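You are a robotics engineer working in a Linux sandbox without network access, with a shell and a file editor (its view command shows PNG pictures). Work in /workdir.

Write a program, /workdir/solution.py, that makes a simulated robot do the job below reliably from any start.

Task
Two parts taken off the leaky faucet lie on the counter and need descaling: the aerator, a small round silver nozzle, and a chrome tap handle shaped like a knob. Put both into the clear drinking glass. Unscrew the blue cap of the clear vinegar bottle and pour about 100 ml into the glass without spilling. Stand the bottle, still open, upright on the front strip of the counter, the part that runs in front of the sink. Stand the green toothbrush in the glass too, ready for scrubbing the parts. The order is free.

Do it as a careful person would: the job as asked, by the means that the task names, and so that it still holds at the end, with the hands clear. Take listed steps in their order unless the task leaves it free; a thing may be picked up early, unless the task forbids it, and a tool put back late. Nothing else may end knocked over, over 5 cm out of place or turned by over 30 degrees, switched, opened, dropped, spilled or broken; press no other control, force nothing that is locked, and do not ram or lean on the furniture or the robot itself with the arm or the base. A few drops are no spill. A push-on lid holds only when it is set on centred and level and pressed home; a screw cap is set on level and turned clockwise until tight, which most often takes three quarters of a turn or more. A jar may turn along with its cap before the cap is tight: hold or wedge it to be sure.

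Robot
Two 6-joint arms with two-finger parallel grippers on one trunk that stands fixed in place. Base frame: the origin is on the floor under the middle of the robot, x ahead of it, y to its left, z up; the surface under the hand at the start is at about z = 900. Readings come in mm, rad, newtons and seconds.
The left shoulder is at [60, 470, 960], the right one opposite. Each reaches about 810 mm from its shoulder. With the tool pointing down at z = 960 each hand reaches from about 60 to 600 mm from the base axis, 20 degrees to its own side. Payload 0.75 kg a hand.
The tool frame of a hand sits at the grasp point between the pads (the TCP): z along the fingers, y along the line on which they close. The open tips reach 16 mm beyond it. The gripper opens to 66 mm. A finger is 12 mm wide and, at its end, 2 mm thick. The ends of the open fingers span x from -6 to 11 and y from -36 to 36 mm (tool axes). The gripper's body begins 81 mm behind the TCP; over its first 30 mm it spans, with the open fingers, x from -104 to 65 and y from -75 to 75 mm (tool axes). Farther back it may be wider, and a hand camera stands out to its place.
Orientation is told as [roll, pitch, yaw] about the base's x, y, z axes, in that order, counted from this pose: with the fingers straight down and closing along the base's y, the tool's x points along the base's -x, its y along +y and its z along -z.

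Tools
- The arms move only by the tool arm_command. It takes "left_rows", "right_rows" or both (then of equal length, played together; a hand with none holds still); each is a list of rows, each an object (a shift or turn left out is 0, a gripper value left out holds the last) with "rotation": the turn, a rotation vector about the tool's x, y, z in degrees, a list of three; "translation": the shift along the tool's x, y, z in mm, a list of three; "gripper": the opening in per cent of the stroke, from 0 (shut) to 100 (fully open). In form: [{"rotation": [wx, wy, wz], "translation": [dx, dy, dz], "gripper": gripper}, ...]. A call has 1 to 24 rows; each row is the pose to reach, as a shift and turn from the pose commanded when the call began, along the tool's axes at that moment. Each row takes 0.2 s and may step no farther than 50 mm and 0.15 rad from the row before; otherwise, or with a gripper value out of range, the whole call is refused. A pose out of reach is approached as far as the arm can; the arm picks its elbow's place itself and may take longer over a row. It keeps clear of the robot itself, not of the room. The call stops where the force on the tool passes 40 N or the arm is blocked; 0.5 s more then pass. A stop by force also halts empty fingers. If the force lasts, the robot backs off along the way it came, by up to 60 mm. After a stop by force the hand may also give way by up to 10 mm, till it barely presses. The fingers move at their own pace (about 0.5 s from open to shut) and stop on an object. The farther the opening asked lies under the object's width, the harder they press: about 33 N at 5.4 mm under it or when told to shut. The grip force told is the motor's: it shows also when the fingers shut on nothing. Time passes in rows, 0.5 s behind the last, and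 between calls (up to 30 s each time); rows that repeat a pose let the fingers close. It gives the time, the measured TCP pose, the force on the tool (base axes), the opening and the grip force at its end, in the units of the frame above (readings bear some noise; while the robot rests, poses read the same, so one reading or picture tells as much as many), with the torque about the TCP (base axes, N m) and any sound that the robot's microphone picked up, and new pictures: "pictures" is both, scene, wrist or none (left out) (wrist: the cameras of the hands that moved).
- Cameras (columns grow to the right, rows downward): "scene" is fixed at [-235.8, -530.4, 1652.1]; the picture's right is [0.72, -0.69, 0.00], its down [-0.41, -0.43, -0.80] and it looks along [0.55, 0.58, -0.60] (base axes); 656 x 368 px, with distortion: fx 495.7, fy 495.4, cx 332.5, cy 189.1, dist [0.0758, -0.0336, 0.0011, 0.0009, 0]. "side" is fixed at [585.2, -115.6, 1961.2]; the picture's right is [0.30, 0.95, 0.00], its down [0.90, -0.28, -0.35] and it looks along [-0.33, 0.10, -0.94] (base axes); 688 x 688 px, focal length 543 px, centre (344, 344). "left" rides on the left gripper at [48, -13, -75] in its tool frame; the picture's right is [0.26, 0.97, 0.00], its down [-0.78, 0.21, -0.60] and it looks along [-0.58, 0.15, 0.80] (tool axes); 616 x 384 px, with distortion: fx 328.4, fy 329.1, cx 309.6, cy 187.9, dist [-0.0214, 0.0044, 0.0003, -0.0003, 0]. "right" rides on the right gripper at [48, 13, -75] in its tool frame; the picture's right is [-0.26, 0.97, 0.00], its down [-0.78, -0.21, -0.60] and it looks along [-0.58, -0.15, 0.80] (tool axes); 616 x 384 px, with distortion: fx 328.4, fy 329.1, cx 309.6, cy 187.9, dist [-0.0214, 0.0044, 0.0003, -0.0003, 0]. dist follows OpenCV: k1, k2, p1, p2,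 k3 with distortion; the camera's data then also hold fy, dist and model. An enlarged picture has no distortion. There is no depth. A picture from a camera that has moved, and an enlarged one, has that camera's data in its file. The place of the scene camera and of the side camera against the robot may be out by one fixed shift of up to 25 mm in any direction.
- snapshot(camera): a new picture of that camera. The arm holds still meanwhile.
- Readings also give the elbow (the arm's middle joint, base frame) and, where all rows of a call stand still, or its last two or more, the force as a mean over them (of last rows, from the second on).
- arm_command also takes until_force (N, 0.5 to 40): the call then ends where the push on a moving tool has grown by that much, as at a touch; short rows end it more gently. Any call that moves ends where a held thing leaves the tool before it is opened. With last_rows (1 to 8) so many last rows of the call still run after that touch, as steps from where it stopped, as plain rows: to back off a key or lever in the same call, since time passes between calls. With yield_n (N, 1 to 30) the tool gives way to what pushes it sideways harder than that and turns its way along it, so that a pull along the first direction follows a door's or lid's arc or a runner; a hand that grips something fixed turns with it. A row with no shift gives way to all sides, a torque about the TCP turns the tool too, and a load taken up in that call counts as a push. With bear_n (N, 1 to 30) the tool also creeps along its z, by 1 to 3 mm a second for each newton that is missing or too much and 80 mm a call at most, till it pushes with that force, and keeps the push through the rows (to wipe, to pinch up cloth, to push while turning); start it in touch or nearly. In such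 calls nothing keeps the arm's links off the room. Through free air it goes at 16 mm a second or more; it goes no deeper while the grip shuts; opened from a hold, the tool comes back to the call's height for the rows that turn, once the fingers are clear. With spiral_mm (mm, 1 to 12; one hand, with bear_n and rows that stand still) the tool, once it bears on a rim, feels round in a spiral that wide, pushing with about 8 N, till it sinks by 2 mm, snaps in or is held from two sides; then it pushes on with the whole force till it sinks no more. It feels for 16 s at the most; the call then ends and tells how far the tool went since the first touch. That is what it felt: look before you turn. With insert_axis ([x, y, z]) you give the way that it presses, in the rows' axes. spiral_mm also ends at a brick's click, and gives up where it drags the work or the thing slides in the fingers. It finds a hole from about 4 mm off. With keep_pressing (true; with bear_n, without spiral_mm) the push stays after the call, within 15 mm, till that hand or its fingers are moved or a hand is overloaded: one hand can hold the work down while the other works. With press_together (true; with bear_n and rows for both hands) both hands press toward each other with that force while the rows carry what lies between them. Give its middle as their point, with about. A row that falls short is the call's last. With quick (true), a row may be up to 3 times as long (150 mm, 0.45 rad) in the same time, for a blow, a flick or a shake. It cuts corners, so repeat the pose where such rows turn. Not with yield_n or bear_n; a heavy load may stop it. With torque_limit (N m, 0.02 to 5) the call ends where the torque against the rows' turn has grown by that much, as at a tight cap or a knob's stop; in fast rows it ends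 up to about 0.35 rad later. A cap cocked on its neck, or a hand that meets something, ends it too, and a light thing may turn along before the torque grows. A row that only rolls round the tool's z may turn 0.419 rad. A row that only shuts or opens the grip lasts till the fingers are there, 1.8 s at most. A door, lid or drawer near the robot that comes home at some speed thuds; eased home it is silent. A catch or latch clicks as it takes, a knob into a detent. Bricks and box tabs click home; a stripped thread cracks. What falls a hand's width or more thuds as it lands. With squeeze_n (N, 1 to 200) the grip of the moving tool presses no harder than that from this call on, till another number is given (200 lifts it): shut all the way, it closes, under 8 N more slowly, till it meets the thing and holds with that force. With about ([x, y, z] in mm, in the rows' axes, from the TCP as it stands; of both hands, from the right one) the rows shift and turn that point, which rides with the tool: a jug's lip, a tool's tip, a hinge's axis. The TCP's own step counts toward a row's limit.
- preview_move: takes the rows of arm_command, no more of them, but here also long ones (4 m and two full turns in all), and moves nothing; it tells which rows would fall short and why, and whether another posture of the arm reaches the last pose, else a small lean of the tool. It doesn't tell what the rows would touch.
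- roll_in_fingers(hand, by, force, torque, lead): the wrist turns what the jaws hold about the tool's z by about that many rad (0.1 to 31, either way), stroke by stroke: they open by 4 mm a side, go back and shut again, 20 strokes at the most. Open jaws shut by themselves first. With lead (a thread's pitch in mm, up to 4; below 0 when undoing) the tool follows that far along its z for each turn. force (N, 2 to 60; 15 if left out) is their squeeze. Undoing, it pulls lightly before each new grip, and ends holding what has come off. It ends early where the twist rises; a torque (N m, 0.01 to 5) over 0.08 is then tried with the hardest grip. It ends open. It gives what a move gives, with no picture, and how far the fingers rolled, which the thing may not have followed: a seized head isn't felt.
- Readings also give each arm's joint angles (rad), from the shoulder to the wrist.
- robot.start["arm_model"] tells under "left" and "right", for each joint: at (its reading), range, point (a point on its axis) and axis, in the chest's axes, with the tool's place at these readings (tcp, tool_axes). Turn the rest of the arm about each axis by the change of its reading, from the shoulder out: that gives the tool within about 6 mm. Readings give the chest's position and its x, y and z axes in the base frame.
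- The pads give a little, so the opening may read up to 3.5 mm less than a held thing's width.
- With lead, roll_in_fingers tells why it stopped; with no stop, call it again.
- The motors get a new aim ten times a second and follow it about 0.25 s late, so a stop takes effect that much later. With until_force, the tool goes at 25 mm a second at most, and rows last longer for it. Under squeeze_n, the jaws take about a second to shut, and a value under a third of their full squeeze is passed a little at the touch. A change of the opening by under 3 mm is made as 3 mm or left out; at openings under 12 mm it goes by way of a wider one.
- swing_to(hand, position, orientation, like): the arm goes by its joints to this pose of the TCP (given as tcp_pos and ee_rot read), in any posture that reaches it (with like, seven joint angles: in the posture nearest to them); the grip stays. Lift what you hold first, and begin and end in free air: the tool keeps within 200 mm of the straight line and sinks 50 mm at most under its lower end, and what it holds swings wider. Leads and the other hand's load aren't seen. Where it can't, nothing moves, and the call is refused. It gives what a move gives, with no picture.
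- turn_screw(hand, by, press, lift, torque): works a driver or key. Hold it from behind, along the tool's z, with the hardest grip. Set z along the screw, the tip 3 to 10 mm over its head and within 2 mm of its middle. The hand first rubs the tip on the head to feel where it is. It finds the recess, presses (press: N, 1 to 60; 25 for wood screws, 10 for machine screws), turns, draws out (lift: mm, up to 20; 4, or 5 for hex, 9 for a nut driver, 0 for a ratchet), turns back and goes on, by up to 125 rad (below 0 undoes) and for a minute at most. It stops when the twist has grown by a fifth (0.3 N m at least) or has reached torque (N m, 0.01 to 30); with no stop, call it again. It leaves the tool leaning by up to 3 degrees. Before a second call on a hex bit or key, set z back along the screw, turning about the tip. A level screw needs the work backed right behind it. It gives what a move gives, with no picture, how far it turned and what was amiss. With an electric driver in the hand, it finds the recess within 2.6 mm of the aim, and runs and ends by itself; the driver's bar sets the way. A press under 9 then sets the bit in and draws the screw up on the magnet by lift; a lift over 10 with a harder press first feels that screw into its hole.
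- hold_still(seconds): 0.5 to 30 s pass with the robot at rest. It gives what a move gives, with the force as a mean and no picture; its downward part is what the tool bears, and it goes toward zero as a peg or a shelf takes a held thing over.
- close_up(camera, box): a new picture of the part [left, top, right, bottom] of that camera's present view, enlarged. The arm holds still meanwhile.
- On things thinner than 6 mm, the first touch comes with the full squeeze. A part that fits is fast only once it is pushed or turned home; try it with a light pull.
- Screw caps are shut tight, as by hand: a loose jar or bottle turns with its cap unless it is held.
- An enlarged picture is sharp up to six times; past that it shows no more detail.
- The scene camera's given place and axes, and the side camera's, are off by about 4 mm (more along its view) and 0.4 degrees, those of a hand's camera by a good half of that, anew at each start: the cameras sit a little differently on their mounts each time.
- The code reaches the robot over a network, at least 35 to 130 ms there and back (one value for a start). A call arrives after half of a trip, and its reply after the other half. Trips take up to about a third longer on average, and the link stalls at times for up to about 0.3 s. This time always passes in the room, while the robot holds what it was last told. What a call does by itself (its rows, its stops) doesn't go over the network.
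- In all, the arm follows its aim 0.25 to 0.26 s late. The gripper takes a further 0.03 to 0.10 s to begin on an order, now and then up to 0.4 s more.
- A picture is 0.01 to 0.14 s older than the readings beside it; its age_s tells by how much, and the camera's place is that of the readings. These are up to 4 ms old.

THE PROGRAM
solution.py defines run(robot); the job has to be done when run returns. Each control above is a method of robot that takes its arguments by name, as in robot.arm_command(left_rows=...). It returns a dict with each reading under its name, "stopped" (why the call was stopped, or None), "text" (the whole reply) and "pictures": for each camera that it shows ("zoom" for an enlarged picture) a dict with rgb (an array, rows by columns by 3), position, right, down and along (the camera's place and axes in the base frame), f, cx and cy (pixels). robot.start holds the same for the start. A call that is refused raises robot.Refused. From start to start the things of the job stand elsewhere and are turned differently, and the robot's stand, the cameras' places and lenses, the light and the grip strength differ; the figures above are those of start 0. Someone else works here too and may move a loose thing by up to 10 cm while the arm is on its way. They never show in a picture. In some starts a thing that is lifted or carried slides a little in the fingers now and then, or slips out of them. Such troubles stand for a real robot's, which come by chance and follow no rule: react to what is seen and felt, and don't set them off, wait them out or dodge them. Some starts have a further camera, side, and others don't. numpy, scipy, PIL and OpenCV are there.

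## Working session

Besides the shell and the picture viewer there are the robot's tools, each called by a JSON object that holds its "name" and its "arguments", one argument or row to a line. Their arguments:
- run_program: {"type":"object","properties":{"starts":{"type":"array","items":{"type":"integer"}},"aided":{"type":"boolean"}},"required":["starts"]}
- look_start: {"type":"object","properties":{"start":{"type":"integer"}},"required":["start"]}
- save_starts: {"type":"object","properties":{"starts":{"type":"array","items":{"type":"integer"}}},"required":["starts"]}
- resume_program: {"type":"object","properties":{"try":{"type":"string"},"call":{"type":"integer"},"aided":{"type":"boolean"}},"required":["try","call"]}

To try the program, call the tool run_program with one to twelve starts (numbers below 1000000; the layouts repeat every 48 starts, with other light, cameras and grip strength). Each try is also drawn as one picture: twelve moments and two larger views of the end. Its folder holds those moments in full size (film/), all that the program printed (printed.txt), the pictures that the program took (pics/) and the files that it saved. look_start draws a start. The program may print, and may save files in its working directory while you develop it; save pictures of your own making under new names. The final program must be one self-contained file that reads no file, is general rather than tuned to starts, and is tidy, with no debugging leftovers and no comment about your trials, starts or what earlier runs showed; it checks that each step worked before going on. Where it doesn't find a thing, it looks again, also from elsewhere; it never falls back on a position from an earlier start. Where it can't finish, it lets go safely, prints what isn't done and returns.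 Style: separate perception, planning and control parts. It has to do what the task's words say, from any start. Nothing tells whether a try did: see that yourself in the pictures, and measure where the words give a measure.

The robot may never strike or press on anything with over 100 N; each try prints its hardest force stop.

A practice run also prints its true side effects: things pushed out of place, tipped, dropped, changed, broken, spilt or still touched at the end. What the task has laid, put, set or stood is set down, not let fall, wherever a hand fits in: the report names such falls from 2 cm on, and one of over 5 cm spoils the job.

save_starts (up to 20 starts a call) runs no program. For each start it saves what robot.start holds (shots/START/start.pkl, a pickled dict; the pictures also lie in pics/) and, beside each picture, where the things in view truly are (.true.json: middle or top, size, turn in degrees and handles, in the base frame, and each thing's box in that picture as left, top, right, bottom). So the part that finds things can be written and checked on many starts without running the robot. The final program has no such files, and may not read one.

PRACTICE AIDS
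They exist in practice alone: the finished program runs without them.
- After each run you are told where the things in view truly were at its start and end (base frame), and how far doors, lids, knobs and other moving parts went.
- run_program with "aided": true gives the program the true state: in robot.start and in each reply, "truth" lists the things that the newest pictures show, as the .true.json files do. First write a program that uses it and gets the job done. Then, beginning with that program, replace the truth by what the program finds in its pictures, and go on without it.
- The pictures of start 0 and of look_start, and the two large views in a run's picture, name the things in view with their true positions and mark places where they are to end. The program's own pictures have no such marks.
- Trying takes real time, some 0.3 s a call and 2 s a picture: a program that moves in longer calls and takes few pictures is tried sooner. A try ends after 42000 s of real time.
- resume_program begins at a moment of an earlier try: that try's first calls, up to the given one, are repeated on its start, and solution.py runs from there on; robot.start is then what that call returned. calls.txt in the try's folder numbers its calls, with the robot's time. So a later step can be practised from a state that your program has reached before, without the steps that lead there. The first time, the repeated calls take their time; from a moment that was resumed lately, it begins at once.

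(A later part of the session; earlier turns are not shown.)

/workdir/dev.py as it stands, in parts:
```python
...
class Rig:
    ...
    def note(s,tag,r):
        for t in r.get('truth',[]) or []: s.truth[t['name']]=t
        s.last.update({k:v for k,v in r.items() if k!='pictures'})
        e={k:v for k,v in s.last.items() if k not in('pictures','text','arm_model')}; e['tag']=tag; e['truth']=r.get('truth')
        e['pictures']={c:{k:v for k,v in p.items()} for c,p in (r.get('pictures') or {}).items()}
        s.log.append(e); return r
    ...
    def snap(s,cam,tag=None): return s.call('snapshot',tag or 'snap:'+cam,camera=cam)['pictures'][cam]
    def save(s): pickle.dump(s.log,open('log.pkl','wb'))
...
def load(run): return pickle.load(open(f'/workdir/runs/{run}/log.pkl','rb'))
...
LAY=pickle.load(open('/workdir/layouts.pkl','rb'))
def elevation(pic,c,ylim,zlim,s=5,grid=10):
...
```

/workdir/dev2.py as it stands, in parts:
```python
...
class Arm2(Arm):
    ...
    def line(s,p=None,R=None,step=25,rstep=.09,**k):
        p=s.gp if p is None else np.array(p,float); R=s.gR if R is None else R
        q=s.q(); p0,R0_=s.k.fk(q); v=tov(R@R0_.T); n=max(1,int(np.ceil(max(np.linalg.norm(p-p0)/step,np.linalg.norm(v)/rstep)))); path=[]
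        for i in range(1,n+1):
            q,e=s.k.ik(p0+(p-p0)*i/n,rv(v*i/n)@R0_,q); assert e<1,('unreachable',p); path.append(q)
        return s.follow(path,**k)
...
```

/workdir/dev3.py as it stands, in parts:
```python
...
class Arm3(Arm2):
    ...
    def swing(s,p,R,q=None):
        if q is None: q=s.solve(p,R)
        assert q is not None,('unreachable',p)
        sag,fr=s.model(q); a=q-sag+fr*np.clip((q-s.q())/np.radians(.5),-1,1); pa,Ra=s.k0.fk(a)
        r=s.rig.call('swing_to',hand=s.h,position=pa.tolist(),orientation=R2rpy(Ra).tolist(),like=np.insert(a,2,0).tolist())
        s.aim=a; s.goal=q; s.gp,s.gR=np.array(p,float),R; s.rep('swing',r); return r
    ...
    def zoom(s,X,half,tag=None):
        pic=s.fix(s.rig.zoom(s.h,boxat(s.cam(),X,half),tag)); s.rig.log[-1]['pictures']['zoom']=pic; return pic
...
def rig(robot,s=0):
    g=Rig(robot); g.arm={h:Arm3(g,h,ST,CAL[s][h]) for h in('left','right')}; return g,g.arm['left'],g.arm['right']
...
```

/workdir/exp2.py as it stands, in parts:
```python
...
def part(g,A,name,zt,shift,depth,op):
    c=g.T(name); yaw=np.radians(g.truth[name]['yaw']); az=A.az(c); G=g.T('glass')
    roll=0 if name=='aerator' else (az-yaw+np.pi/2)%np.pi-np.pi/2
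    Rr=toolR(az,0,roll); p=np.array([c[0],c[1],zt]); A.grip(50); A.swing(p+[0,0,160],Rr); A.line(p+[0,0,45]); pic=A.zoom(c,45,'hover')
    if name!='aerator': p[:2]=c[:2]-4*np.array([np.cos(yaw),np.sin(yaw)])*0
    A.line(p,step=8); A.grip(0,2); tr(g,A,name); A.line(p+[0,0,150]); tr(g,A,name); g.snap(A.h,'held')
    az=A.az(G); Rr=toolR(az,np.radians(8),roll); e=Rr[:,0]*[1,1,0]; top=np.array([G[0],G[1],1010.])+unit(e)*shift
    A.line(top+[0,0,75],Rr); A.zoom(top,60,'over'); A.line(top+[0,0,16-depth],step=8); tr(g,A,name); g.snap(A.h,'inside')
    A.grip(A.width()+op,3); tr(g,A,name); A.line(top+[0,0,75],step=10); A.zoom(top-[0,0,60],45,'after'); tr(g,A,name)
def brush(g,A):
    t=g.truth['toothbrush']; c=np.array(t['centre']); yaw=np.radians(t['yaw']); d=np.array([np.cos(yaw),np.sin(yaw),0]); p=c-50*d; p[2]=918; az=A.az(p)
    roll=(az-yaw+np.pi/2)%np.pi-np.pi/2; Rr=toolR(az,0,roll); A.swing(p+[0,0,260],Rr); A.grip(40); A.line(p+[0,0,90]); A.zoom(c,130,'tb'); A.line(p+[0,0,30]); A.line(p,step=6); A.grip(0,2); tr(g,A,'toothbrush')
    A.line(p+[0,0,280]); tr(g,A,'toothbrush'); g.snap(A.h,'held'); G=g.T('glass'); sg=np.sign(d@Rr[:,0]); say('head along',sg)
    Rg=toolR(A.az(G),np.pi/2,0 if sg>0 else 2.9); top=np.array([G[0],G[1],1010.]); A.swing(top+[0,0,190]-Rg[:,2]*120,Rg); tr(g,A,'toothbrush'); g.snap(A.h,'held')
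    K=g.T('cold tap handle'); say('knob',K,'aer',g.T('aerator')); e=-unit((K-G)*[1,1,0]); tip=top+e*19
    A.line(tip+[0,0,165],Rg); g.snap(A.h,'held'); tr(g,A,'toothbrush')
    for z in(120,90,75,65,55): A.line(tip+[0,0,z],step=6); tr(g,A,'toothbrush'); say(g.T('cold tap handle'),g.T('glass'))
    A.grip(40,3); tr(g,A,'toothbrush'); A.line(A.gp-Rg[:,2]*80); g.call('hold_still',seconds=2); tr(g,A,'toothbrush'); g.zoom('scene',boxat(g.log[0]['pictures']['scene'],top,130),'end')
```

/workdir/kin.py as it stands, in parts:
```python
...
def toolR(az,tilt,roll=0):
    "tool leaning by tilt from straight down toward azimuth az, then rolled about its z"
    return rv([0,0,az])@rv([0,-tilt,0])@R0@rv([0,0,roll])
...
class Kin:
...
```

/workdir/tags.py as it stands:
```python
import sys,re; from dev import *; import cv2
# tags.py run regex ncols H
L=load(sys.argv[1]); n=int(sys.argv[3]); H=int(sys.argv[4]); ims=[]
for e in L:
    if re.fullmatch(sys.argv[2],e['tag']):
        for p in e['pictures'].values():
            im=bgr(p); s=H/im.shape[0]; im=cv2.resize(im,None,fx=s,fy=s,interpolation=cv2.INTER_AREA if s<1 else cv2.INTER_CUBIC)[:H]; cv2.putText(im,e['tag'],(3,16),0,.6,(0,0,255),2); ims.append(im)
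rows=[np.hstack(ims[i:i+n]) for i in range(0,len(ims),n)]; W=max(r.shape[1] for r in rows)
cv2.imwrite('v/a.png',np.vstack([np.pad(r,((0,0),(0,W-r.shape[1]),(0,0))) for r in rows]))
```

{"name": "run_program", "arguments": {
  "starts": [0],
  "aided": true
}}

```text
start 0: the program crashed; ended at 166 s after 148 calls; force stops 0; side effects: aerator is still touched; picture: runs/016_start0/film.png
truly, at the start (base frame, mm): aerator middle [295.0, -256.0, 905.0], turned 157.0 degrees; glass middle [434.0, -65.0, 955.0], turned -43.0 degrees; cold tap handle middle [427.0, -187.0, 924.0], turned 129.0 degrees; vinegar bottle middle [413.0, 64.0, 1009.0], turned -51.0 degrees; counter front strip top [385.0, -100.0, 900.0], turned -90.0 degrees; toothbrush middle [345.0, 217.0, 908.0], turned 114.0 degrees; scrubbing brush middle [560.0, 388.0, 942.0], turned -87.0 degrees; vinegar bottle cap middle [413.0, 64.0, 1113.0], turned -51.0 degrees
truly, at the end (base frame, mm): aerator middle [296.0, -257.0, 1056.0], turned 157.0 degrees; glass middle [434.0, -65.0, 955.0], turned -43.0 degrees; cold tap handle middle [427.0, -187.0, 924.0], turned 129.0 degrees; vinegar bottle middle [459.0, 129.0, 1009.0], turned -49.0 degrees; counter front strip top [385.0, -100.0, 900.0], turned -90.0 degrees; toothbrush middle [345.0, 217.0, 908.0], turned 114.0 degrees; vinegar bottle cap middle [314.0, -441.0, 908.0], turned 6.0 degrees; scrubbing brush middle [560.0, 388.0, 942.0], turned -87.0 degrees
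truly, parts that move: right sink cupboard door turns from 0 (shut) to 100 (open) degrees: 0 at the start, 0 to 0 on the way, 0 at the end; spout outlet turns from 0 (shut) to 0 (open) degrees: 0 at the start, 0 to 0 on the way, 0 at the end; swing spout turns from -60 (shut) to 60 (open) degrees: 17 at the start, 17 to 17 on the way, 17 at the end
Traceback (most recent call last):
  File "solution.py", line 9, in run
    part(g,R,'aerator',918,-10,35,4); part(g,R,'cold tap handle',950,5,33,4); R.swing(np.array([300,-400,1200.]),toolR(0,0)); brush(g,L)
    ~~~~^^^^^^^^^^^^^^^^^^^^^^^^^^^^
  File "/workdir/exp2.py", line 78, in part
    A.line(top+[0,0,75],Rr); A.zoom(top,60,'over'); A.line(top+[0,0,16-depth],step=8); tr(g,A,name); g.snap(A.h,'inside')
    ~~~~~~^^^^^^^^^^^^^^^^^
  File "/workdir/dev2.py", line 43, in line
    q,e=s.k.ik(p0+(p-p0)*i/n,rv(v*i/n)@R0_,q); assert e<1,('unreachable',p); path.append(q)
                                                      ^^^
AssertionError: ('unreachable', array([ 440.8,  -57.7, 1085. ]))
```

```bash
cd /workdir; sed -n '/^tilt 0/,$p' runs/016_start0/log.txt | sed 's/ dq \[[^]]*\]//; s/ M \[[^]]*\]//' | cut -c1-200
```

```text
tilt 0
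right rows t=134.9 p [ 316.1 -238.  1120.8] err [ 0.5  1.7 -0.1] [-0.1  0.1 -0. ] F [ 3.8  1.2 -6.9] w 65.7 0.1  
left rows t=136.7 p [ 467.8  119.8 1055.8] err [ 1.4 -0.4  0.8] [-0.2 -0.2 -0.3] F [ 13.1 -12.3  -6.6] w 53.0 29.6  
left rows t=138.4 p [ 467.   120.3 1027. ] err [ 0.7  0.1 -1. ] [-0.2 -0.1 -0. ] F [ 2.6 -1.8  5. ] w 53.0 29.5  
    vinegar bottle [455.0, 132.0, 1014.0] 2 -48.0 in tool [ 13.    1.  -16.7]
left rows t=139.4 p [ 467.2  120.5 1023.8] err [ 0.9  0.3 -1.2] [-0.1  0.1  0. ] F [ 3.4 -2.   6. ] w 53.0 30.0  
    vinegar bottle [455.0, 132.0, 1011.0] 2 -48.0 in tool [ 12.8   0.8 -16.8]
left rows t=140.4 p [ 466.5  120.1 1021.6] err [ 0.2 -0.2 -0.4] [-0.1 -0.1  0. ] F [ 3.3 -0.2  5.2] w 53.0 29.8  
    vinegar bottle [455.0, 132.0, 1010.0] 2 -48.0 in tool [ 11.6   1.5 -16.5]
left rows t=141.6 p [ 466.6  120.  1022.4] err [ 0.3 -0.3  3.4] [-0.4 -0.5  0. ] F [ 0.8 -0.2  8.2] w 53.0 30.0  
    vinegar bottle [455.0, 132.0, 1010.0] 3 -48.0 in tool [ 12.2   1.5 -16.8]
left rows t=142.6 p [ 466.5  120.2 1022.6] err [ 0.2 -0.   6.6] [-0.8 -0.9  0. ] F [ 2.8 -2.   9.1] w 53.0 29.8  
    vinegar bottle [455.0, 132.0, 1010.0] 3 -48.0 in tool [ 12.3   1.4 -16.7]
left rows t=143.7 p [ 465.6  119.7 1022.3] err [-0.7 -0.6  9.2] [-0.5 -1.4 -0.2] F [-1.9  1.4  7.8] w 53.0 29.6  
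    vinegar bottle [454.0, 131.0, 1010.0] 3 -49.0 in tool [ 11.9   0.8 -16.4]
left rows t=145.3 p [ 465.4  119.3 1013.7] err [-0.9 -1.   0.7] [ 0.  -0.5 -0.4] F [ 1.4 -1.7  5. ] w 65.9 0.0  
    vinegar bottle [459.0, 129.0, 1009.0] 0 -49.0 in tool [  4.7   3.1 -11.2]
left rows t=148.3 p [ 464.6  118.9 1080. ] err [-0.7 -0.4  0.3] [-0.1 -0.2 -0.4] F [ -0.3   1.5 -10.3] w 65.9 0.1  
    vinegar bottle [459.0, 129.0, 1009.0] 0 -49.0 in tool [ 71.    3.8 -11.2]
left rows t=149.9 p [ 397.9  176.7 1083.2] err [ 0.7 -1.3  3.5] [-0.3 -0.5 -0. ] F [12.5 -8.1 -4. ] w 65.9 0.1  
left rows t=151.4 p [ 396.7  178.3 1179.1] err [-0.4  0.3 -0.6] [-0.1  0.1 -0. ] F [  1.4   0.9 -10.7] w 65.9 0.1  
    vinegar bottle [459.0, 129.0, 1009.0] 0 -49.0 in tool [170.1   3.8  79.3]
left swing t=155.1 p [ 300.1  400.3 1199.2] err [ 0.1  0.3 -0.8] [0.3 0.  0.1] F [-11.1   1.8 -15.2] w 65.9 0.1  
right rows t=156.1 p [ 315.4 -237.3 1127. ] err [-0.2  2.4  6. ] [ 0.4 -0.6  0.3] F [2.9 4.4 0.8] w 49.8 0.1  
right swing t=158.0 p [ 295.4 -255.4 1078.2] err [0.4 0.6 0.2] [ 0.1 -0.2 -0.1] F [-8.1 -9.  -8.1] w 49.8 0.0  
right rows t=159.7 p [ 293.7 -255.7  964.2] err [-1.3  0.3  1.2] [-0.1 -0.1  0.1] F [ 1.5 -0.5  5.8] w 49.8 0.1  
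right rows t=161.7 p [ 296.  -255.5  918.3] err [1.  0.5 0.3] [ 0.   0.1 -0. ] F [0.3 1.7 6.4] w 49.8 0.1  
right rows t=162.9 p [ 295.9 -255.5  917.5] err [ 0.9  0.5 -0.5] [ 0.1  0.  -0. ] F [ 2.5  1.4 10.6] w 23.2 32.4  
    aerator [296.0, -257.0, 905.0] 0 157.0 in tool [ 1.  -1.2 12.5]
right rows t=165.2 p [ 295.2 -256.  1067.2] err [ 0.2 -0.  -0.8] [ 0.  -0.1 -0.2] F [ 2.5  1.8 -7.4] w 23.2 32.8  
    aerator [296.0, -257.0, 1055.0] 0 157.0 in tool [ 0.1 -1.2 12.2]
```

```bash
cd /workdir; cat > pv.py <<'E'
from dev import *; import cv2,sys
L=load(sys.argv[1]); P=[(e,list(e['pictures'].values())[0]) for e in L[1:] if e['pictures'] and e['tag'][0]=='p']
ims=[];ref=None
for e,p in P:
    im=elevation(p,[434,-65,0],(-38,38),(895,975),s=2.5,grid=0); f=cv2.GaussianBlur(im.astype(np.float32),(0,0),1.5); ch=np.log(f[...,0]+5)-np.log(f[...,2]+5)
    if ref is None: ref=ch
    d=np.clip(60+(ch-ref)*1500,0,255).astype(np.uint8); im=np.vstack([im,np.dstack([d]*3)]); cv2.putText(im,'%s %.1f t%.0f'%(e['tag'],e['tilt'],e['clock']),(2,12),0,.45,(0,0,255)); ims.append(im)
while len(ims)%10: ims.append(ims[0]*0)
cv2.imwrite('v/a.png',np.vstack([np.hstack(ims[i:i+10]) for i in range(0,len(ims),10)]))
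E
python pv.py 016_start0
```

```text
(no output)
```

View /workdir/v/a.png

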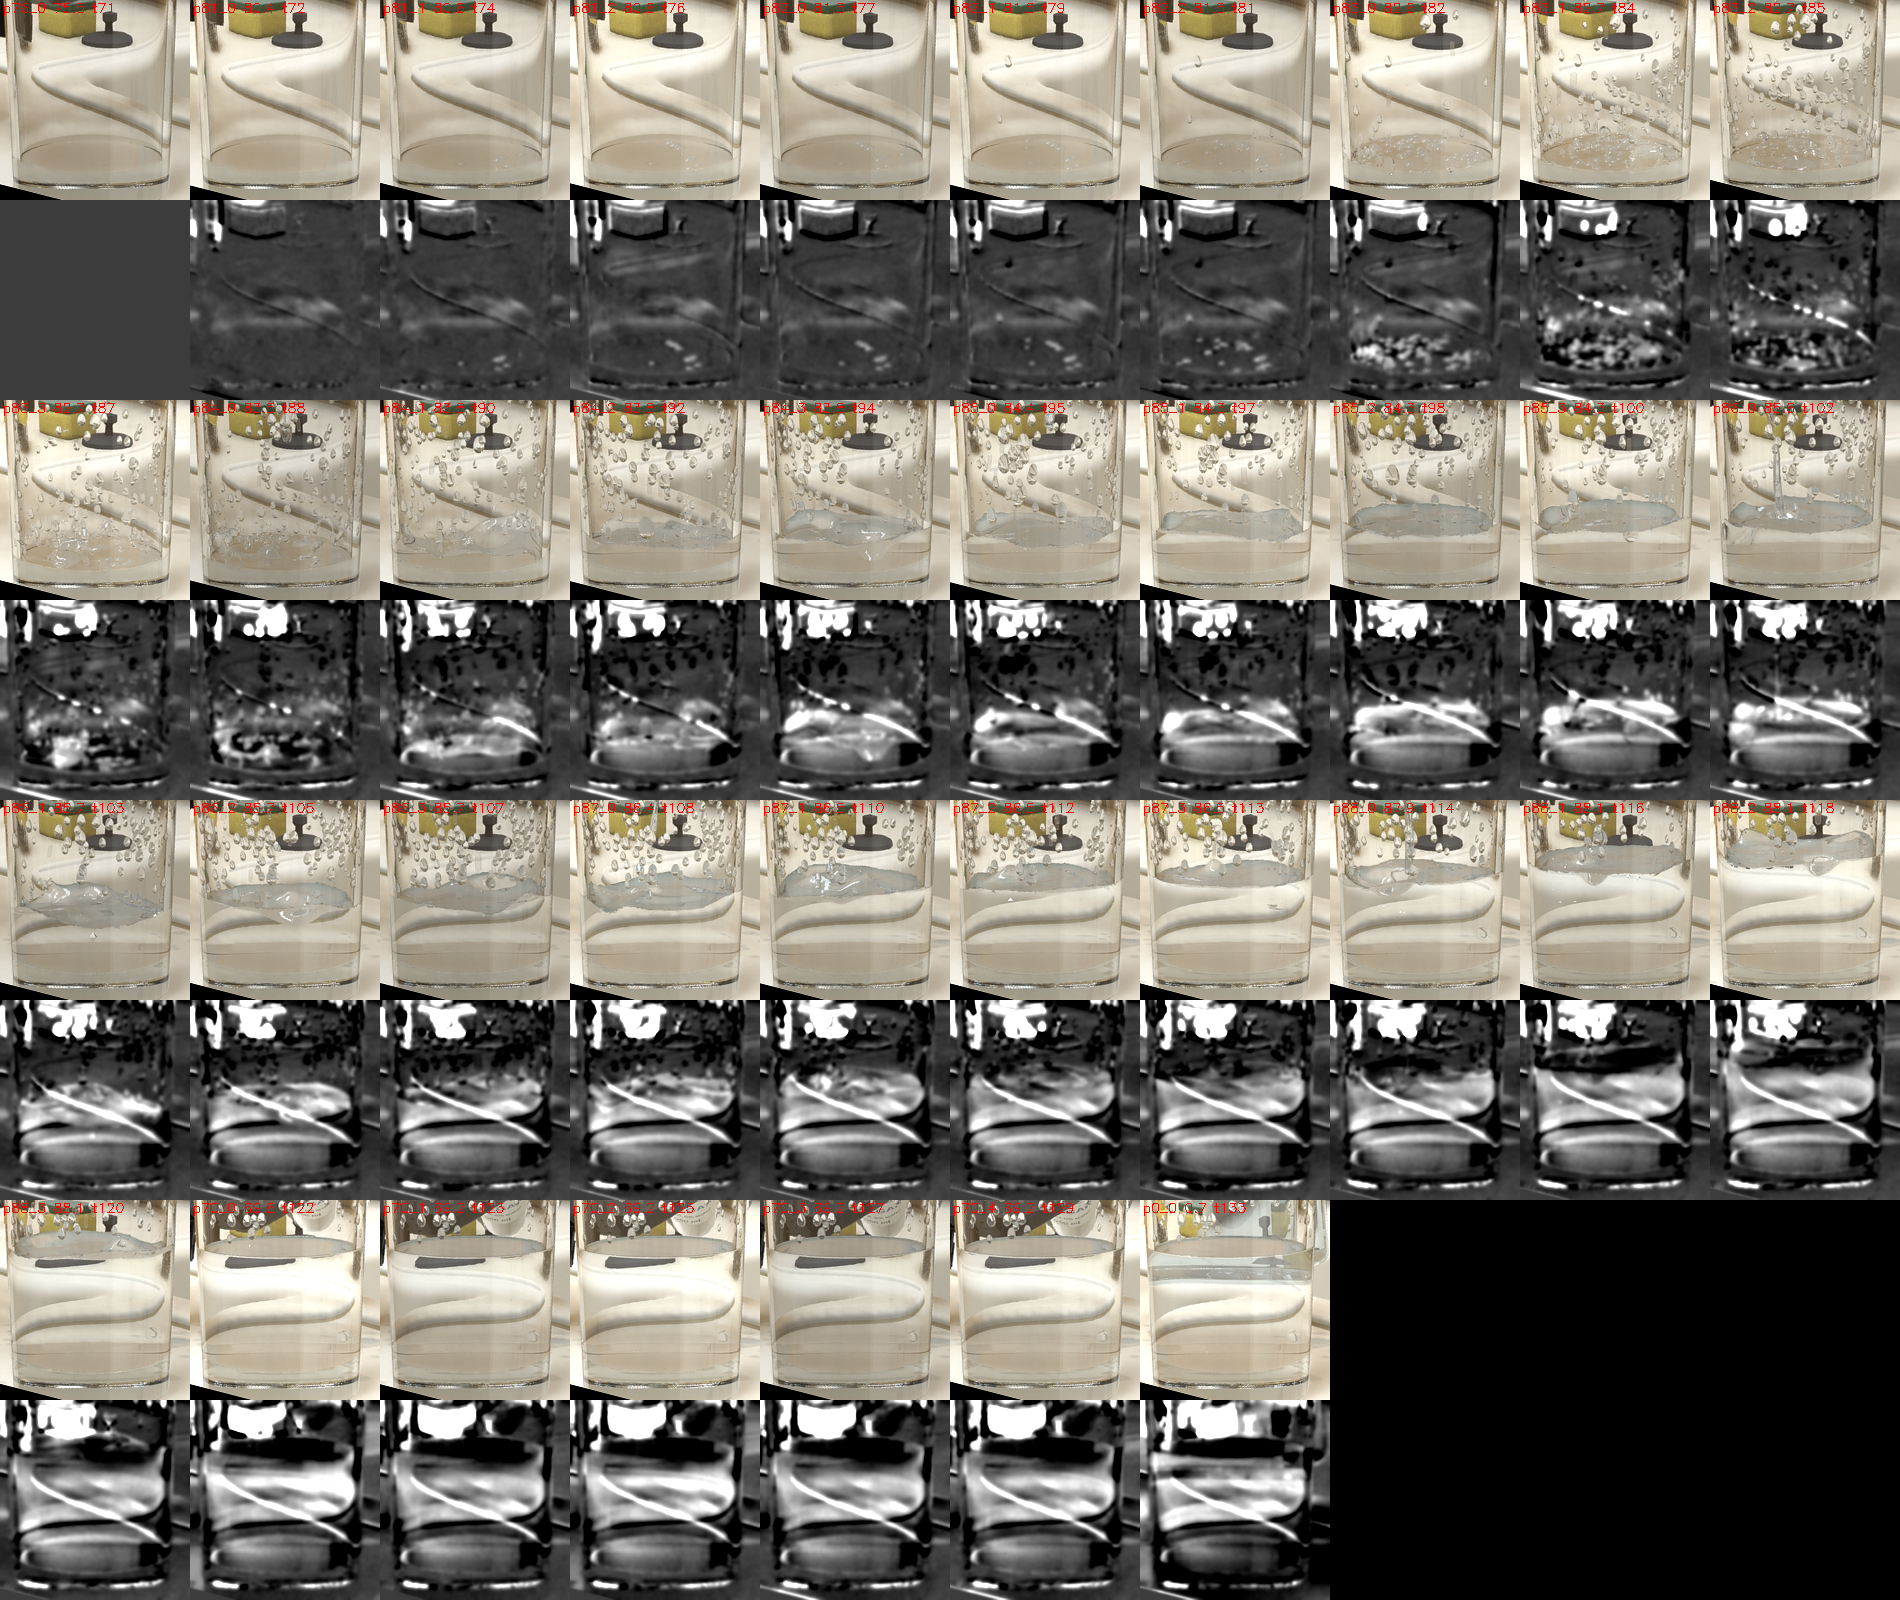

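```bash
cd /workdir; tail -14 runs/016_start0/calls.txt; python - <<'E'
s=open('exp2.py').read()
s=s.replace("A.line(top+[0,0,75],Rr); A.zoom(top,60,'over')","A.swing(top+[0,0,75],Rr); A.zoom(top,60,'over')").replace("np.radians(8),roll","np.radians(12),roll").replace("g.log[0]['pictures']['scene'],top,130","ST['pictures']['scene'],top,130")
open('exp2.py','w').write(s)
E
cat > solution.py <<'E'
import sys; sys.path.insert(0,'/workdir')
from exp2 import *
def run(robot):
    g,L,R=rig(robot); g.snap('side')
    try:
        R.swing(np.array([300,-300,1150.]),toolR(0,0)); L.swing(np.array([300,400,1200.]),toolR(0,0))
        part(g,R,'aerator',918,-10,35,4); part(g,R,'cold tap handle',950,5,33,4); R.swing(np.array([300,-400,1200.]),toolR(0,0)); brush(g,L)
    finally: g.save()
E
```

```text
135 149.9 s arm_command
136 151.4 s arm_command
137 151.6 s snapshot
138 155.1 s swing_to
139 156.1 s arm_command
140 158.0 s swing_to
141 159.7 s arm_command
142 159.8 s close_up
143 161.7 s arm_command
144 162.9 s arm_command
145 163.1 s snapshot
146 165.2 s arm_command
147 165.3 s snapshot
148 165.5 s snapshot
```

{"name": "resume_program", "arguments": {
  "try": "016_start0",
  "call": 138,
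  "aided": true
}}

```text
start 0: the program crashed; ended at 168 s after 13 calls; force stops 0; side effects: aerator is still touched; picture: runs/017_start0/film.png
truly, at the start (base frame, mm): aerator middle [295.0, -256.0, 905.0], turned 157.0 degrees; glass middle [434.0, -65.0, 955.0], turned -43.0 degrees; cold tap handle middle [427.0, -187.0, 924.0], turned 129.0 degrees; vinegar bottle middle [413.0, 64.0, 1009.0], turned -51.0 degrees; counter front strip top [385.0, -100.0, 900.0], turned -90.0 degrees; toothbrush middle [345.0, 217.0, 908.0], turned 114.0 degrees; scrubbing brush middle [560.0, 388.0, 942.0], turned -87.0 degrees; vinegar bottle cap middle [413.0, 64.0, 1113.0], turned -51.0 degrees
truly, at the end (base frame, mm): aerator middle [296.0, -257.0, 1054.0], turned 157.0 degrees; glass middle [434.0, -65.0, 955.0], turned -43.0 degrees; cold tap handle middle [427.0, -187.0, 924.0], turned 129.0 degrees; vinegar bottle middle [459.0, 129.0, 1009.0], turned -49.0 degrees; counter front strip top [385.0, -100.0, 900.0], turned -90.0 degrees; toothbrush middle [345.0, 217.0, 908.0], turned 114.0 degrees; vinegar bottle cap middle [314.0, -441.0, 908.0], turned 6.0 degrees; scrubbing brush middle [560.0, 388.0, 942.0], turned -87.0 degrees
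truly, parts that move: right sink cupboard door turns from 0 (shut) to 100 (open) degrees: 0 at the start, 0 to 0 on the way, 0 at the end; spout outlet turns from 0 (shut) to 0 (open) degrees: 0 at the start, 0 to 0 on the way, 0 at the end; swing spout turns from -60 (shut) to 60 (open) degrees: 17 at the start, 17 to 17 on the way, 17 at the end
Traceback (most recent call last):
  File "solution.py", line 7, in run
    part(g,R,'aerator',918,-10,35,4); part(g,R,'cold tap handle',950,5,33,4); R.swing(np.array([300,-400,1200.]),toolR(0,0)); brush(g,L)
    ~~~~^^^^^^^^^^^^^^^^^^^^^^^^^^^^
  File "/workdir/exp2.py", line 78, in part
    A.swing(top+[0,0,75],Rr); A.zoom(top,60,'over'); A.line(top+[0,0,16-depth],step=8); tr(g,A,name); g.snap(A.h,'inside')
    ~~~~~~~^^^^^^^^^^^^^^^^^
  File "/workdir/dev3.py", line 20, in swing
    assert q is not None,('unreachable',p)
           ^^^^^^^^^^^^^
AssertionError: ('unreachable', array([ 440.8,  -57.7, 1085. ]))
```

```bash
cd /workdir; ls runs | tail -1; cat runs/017*/log.txt | sed 's/ dq \[[^]]*\]//; s/ M \[[^]]*\]//' | cut -c1-200
```

```text
017_start0
right swing t=157.4 p [ 300.1 -300.2 1149.9] err [ 0.1 -0.2 -0.1] [-0.2 -0.   0.2] F [-8.  -7.  -9.6] w 65.7 0.1  
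left swing t=158.2 p [ 300.4  399.9 1199.5] err [ 0.4 -0.1 -0.5] [0.1 0.  0. ] F [ 7.7 -0.8  7.2] w 65.9 0.2  
right rows t=159.3 p [ 300.5 -300.3 1151.1] err [ 0.5 -0.3  1.1] [-0.2 -0.2  0. ] F [-7.1 -4.7 -7. ] w 49.8 0.2  
right swing t=160.7 p [ 294.9 -255.8 1078.9] err [-0.1  0.2  0.9] [0.3 0.  0.1] F [-0.2 -0.5  5.5] w 49.8 0.1  
right rows t=162.3 p [ 294.2 -255.8  965. ] err [-0.8  0.2  2. ] [0.1 0.  0.1] F [1.3 0.1 6.3] w 49.8 0.1  
right rows t=164.3 p [ 295.3 -255.2  918.7] err [0.3 0.8 0.7] [0.1 0.1 0. ] F [-0.9  1.5  6.9] w 49.8 0.1  
right rows t=165.6 p [ 296.4 -255.9  918.1] err [1.4 0.1 0.1] [-0.2 -0.2 -0. ] F [ 2.8  2.3 12.4] w 23.2 33.1  
    aerator [297.0, -258.0, 905.0] 0 157.0 in tool [ 1.  -1.9 13.1]
right rows t=167.6 p [ 295.5 -255.8 1065.9] err [ 0.5  0.2 -2.1] [-0.1  0.1  0.1] F [ 2.9  1.1 -7.5] w 23.2 32.9  
    aerator [296.0, -257.0, 1054.0] 0 157.0 in tool [ 0.5 -1.2 11.9]
```

```bash
cd /workdir; python - <<'E'
from dev import *
st=pickle.load(open('shots/0/start.pkl','rb')); k=Kin(st,'left'); print(np.degrees(k.rng).round()); print(k.pt,k.ax,k.p,k.at)
SL=np.array([60,470]);SR=np.array([60,-470])
def tilt(d,z):
    for t in range(0,91):
        a=np.radians(t)
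        if np.hypot(d-200*np.sin(a),z+200*np.cos(a)-960)<585: return t
    return 99
for s in range(48):
    l=LAY[s]; c=lambda n:np.array(l[n]['centre'][:2]); d=lambda n:(round(np.linalg.norm(c(n)-SL)),round(np.linalg.norm(c(n)-SR)))
    g=d('glass'); print(s,l['counter front strip']['top'][:2],'G',c('glass'),g,'tilt',tilt(g[0],995),tilt(g[1],995),'B',c('vinegar bottle'),d('vinegar bottle'),'A',d('aerator'),'K',d('cold tap handle'),'T',d('toothbrush'),'Br',c('scrubbing brush') if 'scrubbing brush' in l else None)
E
```

```text
[[-175.  175.]
 [-104.   70.]
 [   2.  178.]
 [-175.  175.]
 [-105.  126.]
 [-175.  175.]]
[[  60.1  470.   912. ]
 [  60.1  470.   960. ]
 [  17.4  470.  1262.9]
 [ 207.2  469.9 1325.9]
 [ 302.1  469.8 1357.4]
 [ 301.1  470.  1252.6]] [[ 0.   0.  -1. ]
 [ 0.   1.   0. ]
 [ 0.   1.   0. ]
 [-0.9  0.  -0.3]
 [ 0.   1.   0. ]
 [ 0.  -0.   1. ]] [ 300.3  470.2 1157.7] [ 0.  -0.3  1.6 -0.   1.9  0. ]
0 [385.0, -100.0] G [434. -65.] (653, 551) tilt 32 5 B [413.  64.] (538, 640) A (763, 318) K (753, 463) T (381, 744) Br [560. 388.]
1 [435.0, -50.0] G [398.  13.] (568, 590) tilt 9 15 B [428. 116.] (511, 692) A (797, 569) K (759, 437) T (366, 794) Br [610. 478.]
2 [385.0, 0.0] G [424.  34.] (568, 622) tilt 9 24 B [417. 176.] (462, 738) A (721, 547) K (573, 470) T (296, 828) Br [560. 532.]
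3 [435.0, -50.0] G [466. -71.] (676, 569) tilt 39 10 B [439.  97.] (532, 682) A (803, 474) K (691, 462) T (501, 809) Br [555. 403.]
4 [435.0, 50.0] G [490. -79.] (697, 581) tilt 45 13 B [472.  35.] (599, 652) A (800, 566) K (588, 542) T (380, 782) Br [567. 503.]
5 [385.0, 0.0] G [455. -17.] (627, 601) tilt 25 18 B [371. 154.] (443, 697) A (696, 472) K (792, 431) T (406, 859) Br [560. 399.]
6 [385.0, -50.0] G [393.  11.] (567, 585) tilt 9 14 B [424. 112.] (511, 686) A (697, 412) K (657, 480) T (345, 889) Br [560. 514.]
7 [385.0, 0.0] G [412.  -2.] (589, 586) tilt 15 14 B [462. 111.] (539, 707) A (684, 455) K (767, 336) T (392, 720) Br [503. 453.]
8 [385.0, 100.0] G [468. -98.] (699, 552) tilt 45 5 B [428. 212.] (449, 775) A (541, 524) K (690, 388) T (291, 896) Br [506. 553.]
9 [385.0, 0.0] G [396. -76.] (641, 518) tilt 29 0 B [407.  72.] (528, 644) A (709, 589) K (785, 515) T (354, 755) Br [560. 493.]
10 [485.0, -100.0] G [457. -38.] (645, 587) tilt 30 15 B [567. 117.] (618, 776) A (763, 490) K (886, 519) T (420, 813) Br [660. 460.]
11 [435.0, -50.0] G [334. -75.] (610, 481) tilt 21 0 B [483. -33.] (657, 608) A (846, 321) K (795, 507) T (350, 874) Br [560. 403.]
12 [385.0, 50.0] G [496. -33.] (666, 617) tilt 36 23 B [371.  19.] (548, 580) A (820, 395) K (663, 380) T (379, 708) Br [560. 454.]
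13 [485.0, -100.0] G [553. -15.] (692, 671) tilt 43 37 B [514. 110.] (579, 737) A (901, 513) K (825, 512) T (507, 901) Br [660. 455.]
14 [435.0, -50.0] G [ 538. -138.] (773, 582) tilt 76 13 B [478. -38.] (658, 601) A (968, 415) K (866, 303) T (486, 744) Br [610. 347.]
15 [435.0, -50.0] G [530. -90.] (731, 604) tilt 56 19 B [490. 129.] (549, 737) A (862, 481) K (675, 523) T (374, 786) Br [610. 433.]
16 [385.0, 0.0] G [417.  32.] (565, 616) tilt 9 22 B [381. 157.] (448, 704) A (633, 552) K (611, 426) T (401, 817) Br [560. 533.]
17 [385.0, -100.0] G [ 403. -114.] (677, 494) tilt 39 0 B [413.  89.] (519, 661) A (830, 354) K (640, 435) T (465, 762) Br [560. 387.]
18 [535.0, -150.0] G [ 644. -103.] (818, 690) tilt 99 43 B [540.  54.] (635, 711) A (1017, 576) K (746, 556) T (462, 883) Br None
19 [535.0, 50.0] G [ 520. -190.] (804, 539) tilt 99 1 B [525. 180.] (548, 799) A (759, 608) K (896, 509) T (541, 947) Br None
20 [485.0, 0.0] G [ 575. -198.] (843, 582) tilt 99 13 B [555. -26.] (701, 665) A (896, 466) K (723, 524) T (467, 872) Br [614. 453.]
21 [385.0, -50.0] G [457. -53.] (657, 576) tilt 33 12 B [422. 113.] (508, 686) A (579, 537) K (735, 507) T (447, 963) Br [560. 506.]
22 [435.0, -150.0] G [506. -64.] (696, 603) tilt 45 19 B [482.  50.] (595, 670) A (822, 537) K (831, 354) T (403, 781) Br [610. 411.]
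23 [385.0, 50.0] G [ 451. -105.] (695, 535) tilt 44 0 B [377. 209.] (411, 749) A (585, 493) K (737, 420) T (367, 1033) Br None
24 [385.0, -100.0] G [493. -43.] (671, 608) tilt 37 20 B [430.  78.] (539, 661) A (654, 415) K (690, 455) T (446, 897) Br [560. 461.]
25 [385.0, -50.0] G [442. -52.] (647, 566) tilt 31 9 B [401.  73.] (523, 641) A (898, 339) K (707, 347) T (346, 786) Br [513. 403.]
26 [435.0, -50.0] G [442. -16.] (618, 593) tilt 23 16 B [431. 152.] (489, 724) A (827, 450) K (700, 530) T (322, 926) Br [610. 519.]
27 [485.0, -100.0] G [ 583. -280.] (914, 556) tilt 99 6 B [507. -42.] (680, 619) A (799, 487) K (781, 395) T (490, 806) Br [626. 353.]
28 [435.0, -50.0] G [405.   2.] (581, 585) tilt 13 14 B [427. 100.] (521, 678) A (865, 522) K (695, 474) T (551, 802) Br [610. 437.]
29 [435.0, -50.0] G [388. -86.] (646, 505) tilt 30 0 B [489.  69.] (587, 689) A (677, 578) K (782, 429) T (420, 1008) Br [610. 504.]
30 [485.0, -100.0] G [493. -63.] (687, 594) tilt 42 16 B [525. 109.] (589, 743) A (714, 509) K (839, 529) T (515, 771) Br [660. 447.]
31 [385.0, -100.0] G [440. -61.] (653, 558) tilt 32 7 B [429. 116.] (511, 693) A (864, 366) K (698, 364) T (378, 885) Br [560. 441.]
32 [435.0, 0.0] G [480. -78.] (690, 575) tilt 43 11 B [510. 184.] (533, 794) A (842, 572) K (560, 700) T (389, 911) Br [610. 549.]
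33 [435.0, -150.0] G [ 455. -108.] (700, 536) tilt 46 1 B [485.  38.] (606, 662) A (812, 454) K (839, 565) T (510, 799) Br [610. 419.]
34 [385.0, 0.0] G [456. -50.] (654, 577) tilt 32 12 B [398. 190.] (439, 742) A (714, 339) K (801, 310) T (381, 690) Br [509. 453.]
35 [385.0, 0.0] G [492.  97.] (571, 713) tilt 10 50 B [397. 111.] (492, 672) A (765, 414) K (606, 450) T (308, 983) Br [560. 520.]
36 [385.0, -100.0] G [490. -94.] (709, 571) tilt 49 10 B [397.  27.] (557, 600) A (706, 451) K (848, 392) T (379, 901) Br [560. 429.]
37 [385.0, 0.0] G [466. -28.] (643, 600) tilt 30 18 B [456. 151.] (509, 737) A (903, 393) K (789, 409) T (391, 912) Br [560. 417.]
38 [485.0, -100.0] G [480.  -4.] (633, 627) tilt 27 25 B [515. 100.] (586, 729) A (740, 566) K (792, 409) T (488, 798) Br [660. 434.]
39 [485.0, -100.0] G [ 574. -180.] (829, 590) tilt 99 15 B [477. 112.] (550, 716) A (919, 524) K (803, 447) T (372, 834) Br [660. 453.]
40 [385.0, 0.0] G [363. 126.] (458, 669) tilt 0 37 B [456. 104.] (539, 697) A (678, 501) K (637, 475) T (341, 1034) Br None
41 [585.0, -100.0] G [ 644. -176.] (871, 654) tilt 99 32 B [612.  23.] (710, 740) A (920, 451) K (880, 489) T (489, 903) Br None
42 [385.0, -100.0] G [464. -86.] (687, 557) tilt 42 6 B [376.  35.] (538, 596) A (724, 382) K (810, 336) T (354, 876) Br [560. 408.]
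43 [385.0, -50.0] G [407. -75.] (646, 526) tilt 30 0 B [451.  59.] (567, 658) A (741, 365) K (836, 287) T (289, 856) Br [483. 403.]
44 [435.0, 0.0] G [379. -88.] (643, 498) tilt 30 0 B [445.   9.] (601, 615) A (828, 463) K (761, 349) T (333, 868) Br [536. 453.]
45 [385.0, 0.0] G [371. -50.] (606, 523) tilt 20 0 B [466.  67.] (572, 673) A (897, 420) K (714, 391) T (398, 871) Br [560. 414.]Traceback (most recent call last):
  File "<stdin>", line 11, in <module>
KeyError: 'counter front strip'
```

```bash
cd /workdir; python - <<'E'
s=open('exp2.py').read()
s=s.replace("np.radians(12),roll); e=","np.radians(19),roll); e=").replace("A.line(top+[0,0,16-depth],step=8)","A.line(top+[0,0,16-depth],toolR(az,np.radians(8),roll),step=8)").replace("A.line(top+[0,0,75],step=10); A.zoom(top-[0,0,60]","A.line(top+[0,0,75],Rr,step=10); A.zoom(top-[0,0,60]")
open('exp2.py','w').write(s)
E
sed -i "s/part(g,R,'aerator',918,-10,35,4)/part(g,R,'aerator',918,-10,-2,4)/" solution.py
```

```text
(no output)
```

{"name": "resume_program", "arguments": {
  "try": "016_start0",
  "call": 138,
  "aided": true
}}

```text
start 0: the program crashed; ended at 210 s after 52 calls; force stops 0; side effects: toothbrush is still touched; picture: runs/018_start0/film.png
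truly, at the start (base frame, mm): aerator middle [295.0, -256.0, 905.0], turned 157.0 degrees; glass middle [434.0, -65.0, 955.0], turned -43.0 degrees; cold tap handle middle [427.0, -187.0, 924.0], turned 129.0 degrees; vinegar bottle middle [413.0, 64.0, 1009.0], turned -51.0 degrees; counter front strip top [385.0, -100.0, 900.0], turned -90.0 degrees; toothbrush middle [345.0, 217.0, 908.0], turned 114.0 degrees; scrubbing brush middle [560.0, 388.0, 942.0], turned -87.0 degrees; vinegar bottle cap middle [413.0, 64.0, 1113.0], turned -51.0 degrees
truly, at the end (base frame, mm): glass middle [427.0, -64.0, 955.0], turned -37.0 degrees; vinegar bottle middle [459.0, 129.0, 1009.0], turned -49.0 degrees; counter front strip top [385.0, -100.0, 900.0], turned -90.0 degrees; toothbrush middle [347.0, 218.0, 908.0], turned 114.0 degrees; vinegar bottle cap middle [314.0, -441.0, 908.0], turned 6.0 degrees; scrubbing brush middle [560.0, 388.0, 942.0], turned -87.0 degrees; sink stopper middle [725.0, 285.0, 913.0], turned -90.0 degrees; sponge middle [715.0, 390.0, 916.0]; left sink cupboard door middle [291.0, 124.0, 507.0], turned to 0.0 degrees (shut 0.0, open 100.0)
truly, parts that move: right sink cupboard door turns from 0 (shut) to 100 (open) degrees: 0 at the start, 0 to 0 on the way, 0 at the end; spout outlet turns from 0 (shut) to 0 (open) degrees: 0 at the start, 0 to 0 on the way, 0 at the end; left sink cupboard door turns from 0 (shut) to 100 (open) degrees: 0 at the start, 0 to 0 on the way, 0 at the end
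Traceback (most recent call last):
  File "solution.py", line 7, in run
    part(g,R,'aerator',918,-10,-2,4); part(g,R,'cold tap handle',950,5,33,4); R.swing(np.array([300,-400,1200.]),toolR(0,0)); brush(g,L)
                                                                                                                              ~~~~~^^^^^
  File "/workdir/exp2.py", line 83, in brush
    A.line(p+[0,0,280]); tr(g,A,'toothbrush'); g.snap(A.h,'held'); G=g.T('glass'); sg=np.sign(d@Rr[:,0]); say('head along',sg)
    ~~~~~~^^^^^^^^^^^^^
  File "/workdir/dev2.py", line 43, in line
    q,e=s.k.ik(p0+(p-p0)*i/n,rv(v*i/n)@R0_,q); assert e<1,('unreachable',p); path.append(q)
                                                      ^^^
AssertionError: ('unreachable', array([ 365.3,  171.3, 1198. ]))
```

```bash
cd /workdir; ls runs | tail -1; tail -n +10 runs/018*/log.txt | sed 's/ dq \[[^]]*\]//; s/ M \[[^]]*\]//' | cut -c1-170
```

```text
018_start0
    aerator [294.0, -256.0, 1054.0] 0 157.0 in tool [ 1.1 -0.3 12.3]
right swing t=169.9 p [ 440.8  -55.4 1085.9] err [0.  2.3 0.9] [ 0.2 -0.2  0.3] F [-16.9 -18.8 -12.2] w 23.2 32.9  
right rows t=172.3 p [ 442.3  -58.7 1028.3] err [ 1.6 -1.   0.3] [-0.   0.1 -0.4] F [-19.9 -20.  -10.9] w 23.2 32.9  
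    aerator [443.0, -58.0, 1016.0] 8 162.0 in tool [ 0.8 -0.  12.3]
right rows t=174.9 p [ 442.6  -58.4 1029.6] err [ 1.9 -0.7  1.6] [ 0.1 -0.1 -0.4] F [3.2 2.2 1.6] w 27.2 0.0  
    aerator [443.0, -58.0, 921.0] 0 162.0 in tool [ 14.9  -0.  107.6]
right rows t=177.0 p [ 439.3  -56.2 1083.9] err [-1.5  1.5 -1.1] [-0.2  0.1  0.3] F [20.7 21.8 10.5] w 27.2 0.1  
    aerator [443.0, -58.0, 921.0] 0 162.0 in tool [ 51.5  -3.8 154.6]
right rows t=178.4 p [ 439.4  -56.4 1083.9] err [-1.4  1.3 -1.1] [ 0.1 -0.2  0.3] F [21.5 23.2 12.1] w 50.2 0.1  
right swing t=180.4 p [ 427.4 -187.5 1109.5] err [ 0.4 -0.5 -0.5] [ 0.   0.1 -0. ] F [20.8 16.6  8.9] w 50.2 0.2  
right rows t=182.1 p [ 428.  -185.3  996.9] err [1.  1.7 1.9] [-0.  -0.4 -0. ] F [ 1.2 -0.8  4.8] w 50.2 0.1  
right rows t=184.1 p [ 427.4 -187.   950.2] err [0.4 0.  0.2] [ 0.1  0.1 -0.1] F [2. 1. 6.] w 50.2 0.1  
right rows t=185.3 p [ 427.4 -187.   949.9] err [ 0.4 -0.  -0.1] [ 0.1  0.1 -0.1] F [1.3 0.8 8.9] w 32.7 33.0  
    cold tap handle [427.0, -187.0, 924.0] 0 129.0 in tool [ 0.2 -0.3 25.9]
right rows t=187.6 p [ 427.  -188.  1099.4] err [-0.  -1.  -0.6] [-0.1 -0.1 -0. ] F [-17.  -13.2 -12. ] w 32.7 32.9  
    cold tap handle [426.0, -188.0, 1074.0] 0 130.0 in tool [ 0.6 -0.8 25.4]
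right swing t=189.1 p [ 429.5  -61.5 1084.2] err [-0.7  0.1 -0.8] [-0.1  0.3  0. ] F [-15.2 -17.5  -9.6] w 32.7 33.3  
right rows t=192.4 p [ 429.4  -61.7 1002.7] err [-0.9 -0.   9.7] [ 0.8 -0.7 -0.2] F [-4.  -3.7 11.1] w 32.7 32.9  
    cold tap handle [432.0, -59.0, 977.0] 10 138.0 in tool [-0.1 -0.3 26. ]
right rows t=194.6 p [ 429.6  -62.1 1003.8] err [-0.6 -0.4 10.8] [ 0.8 -0.9 -0.2] F [5.3 5.8 5.6] w 36.3 0.0  
    cold tap handle [429.0, -59.0, 941.0] 2 131.0 in tool [ 2.8 -8.1 62.3]
right rows t=197.6 p [ 429.7  -61.3 1085.3] err [-0.5  0.4  0.3] [0.1 0.2 0.1] F [ 3.9  4.2 -5.1] w 36.7 0.0  
    cold tap handle [427.0, -60.0, 940.0] 0 131.0 in tool [  3.4 -47.9 137.2]
right swing t=199.9 p [ 300.8 -400.7 1200.5] err [ 0.8 -0.7  0.5] [-0.  -0.2 -0.1] F [10.3  4.3  9.9] w 36.7 0.0  
left swing t=201.7 p [ 365.2  171.7 1176.5] err [-0.1  0.3 -1.5] [0.2 0.2 0. ] F [-19.3  19.3 -21.1] w 65.9 0.0  
left rows t=202.7 p [ 364.9  171.3 1177. ] err [-0.4 -0.  -1. ] [ 0.1  0.1 -0.2] F [-2.1  1.4  0.6] w 40.1 0.0  
left rows t=204.8 p [ 366.3  170.  1008.3] err [ 0.9 -1.3  0.3] [-0.3 -0.3  0.1] F [ 2.2 -1.9  7.5] w 40.1 0.0  
left rows t=206.2 p [365.6 169.5 948.5] err [ 0.3 -1.8  0.5] [-0.2 -0.1 -0.3] F [ 3.5 -3.   6.6] w 40.1 0.2  
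left rows t=208.1 p [367.2 170.9 917.1] err [ 1.9 -0.5 -0.9] [-0.2 -0.1 -0. ] F [ 2.3 -3.7  6.2] w 40.1 0.0  
left rows t=209.4 p [367.7 171.6 916.2] err [ 2.4  0.2 -1.8] [-0.2 -0.2  0.3] F [ 3.6 -6.1 10. ] w 13.9 32.7  
    toothbrush [347.0, 218.0, 908.0] 1 114.0 in tool [50.9  0.2  8. ]
```

```bash
cd /workdir; python tags.py 018_start0 'hover|held|over|inside|after|tb' 4 300
```

```text
(no output)
```

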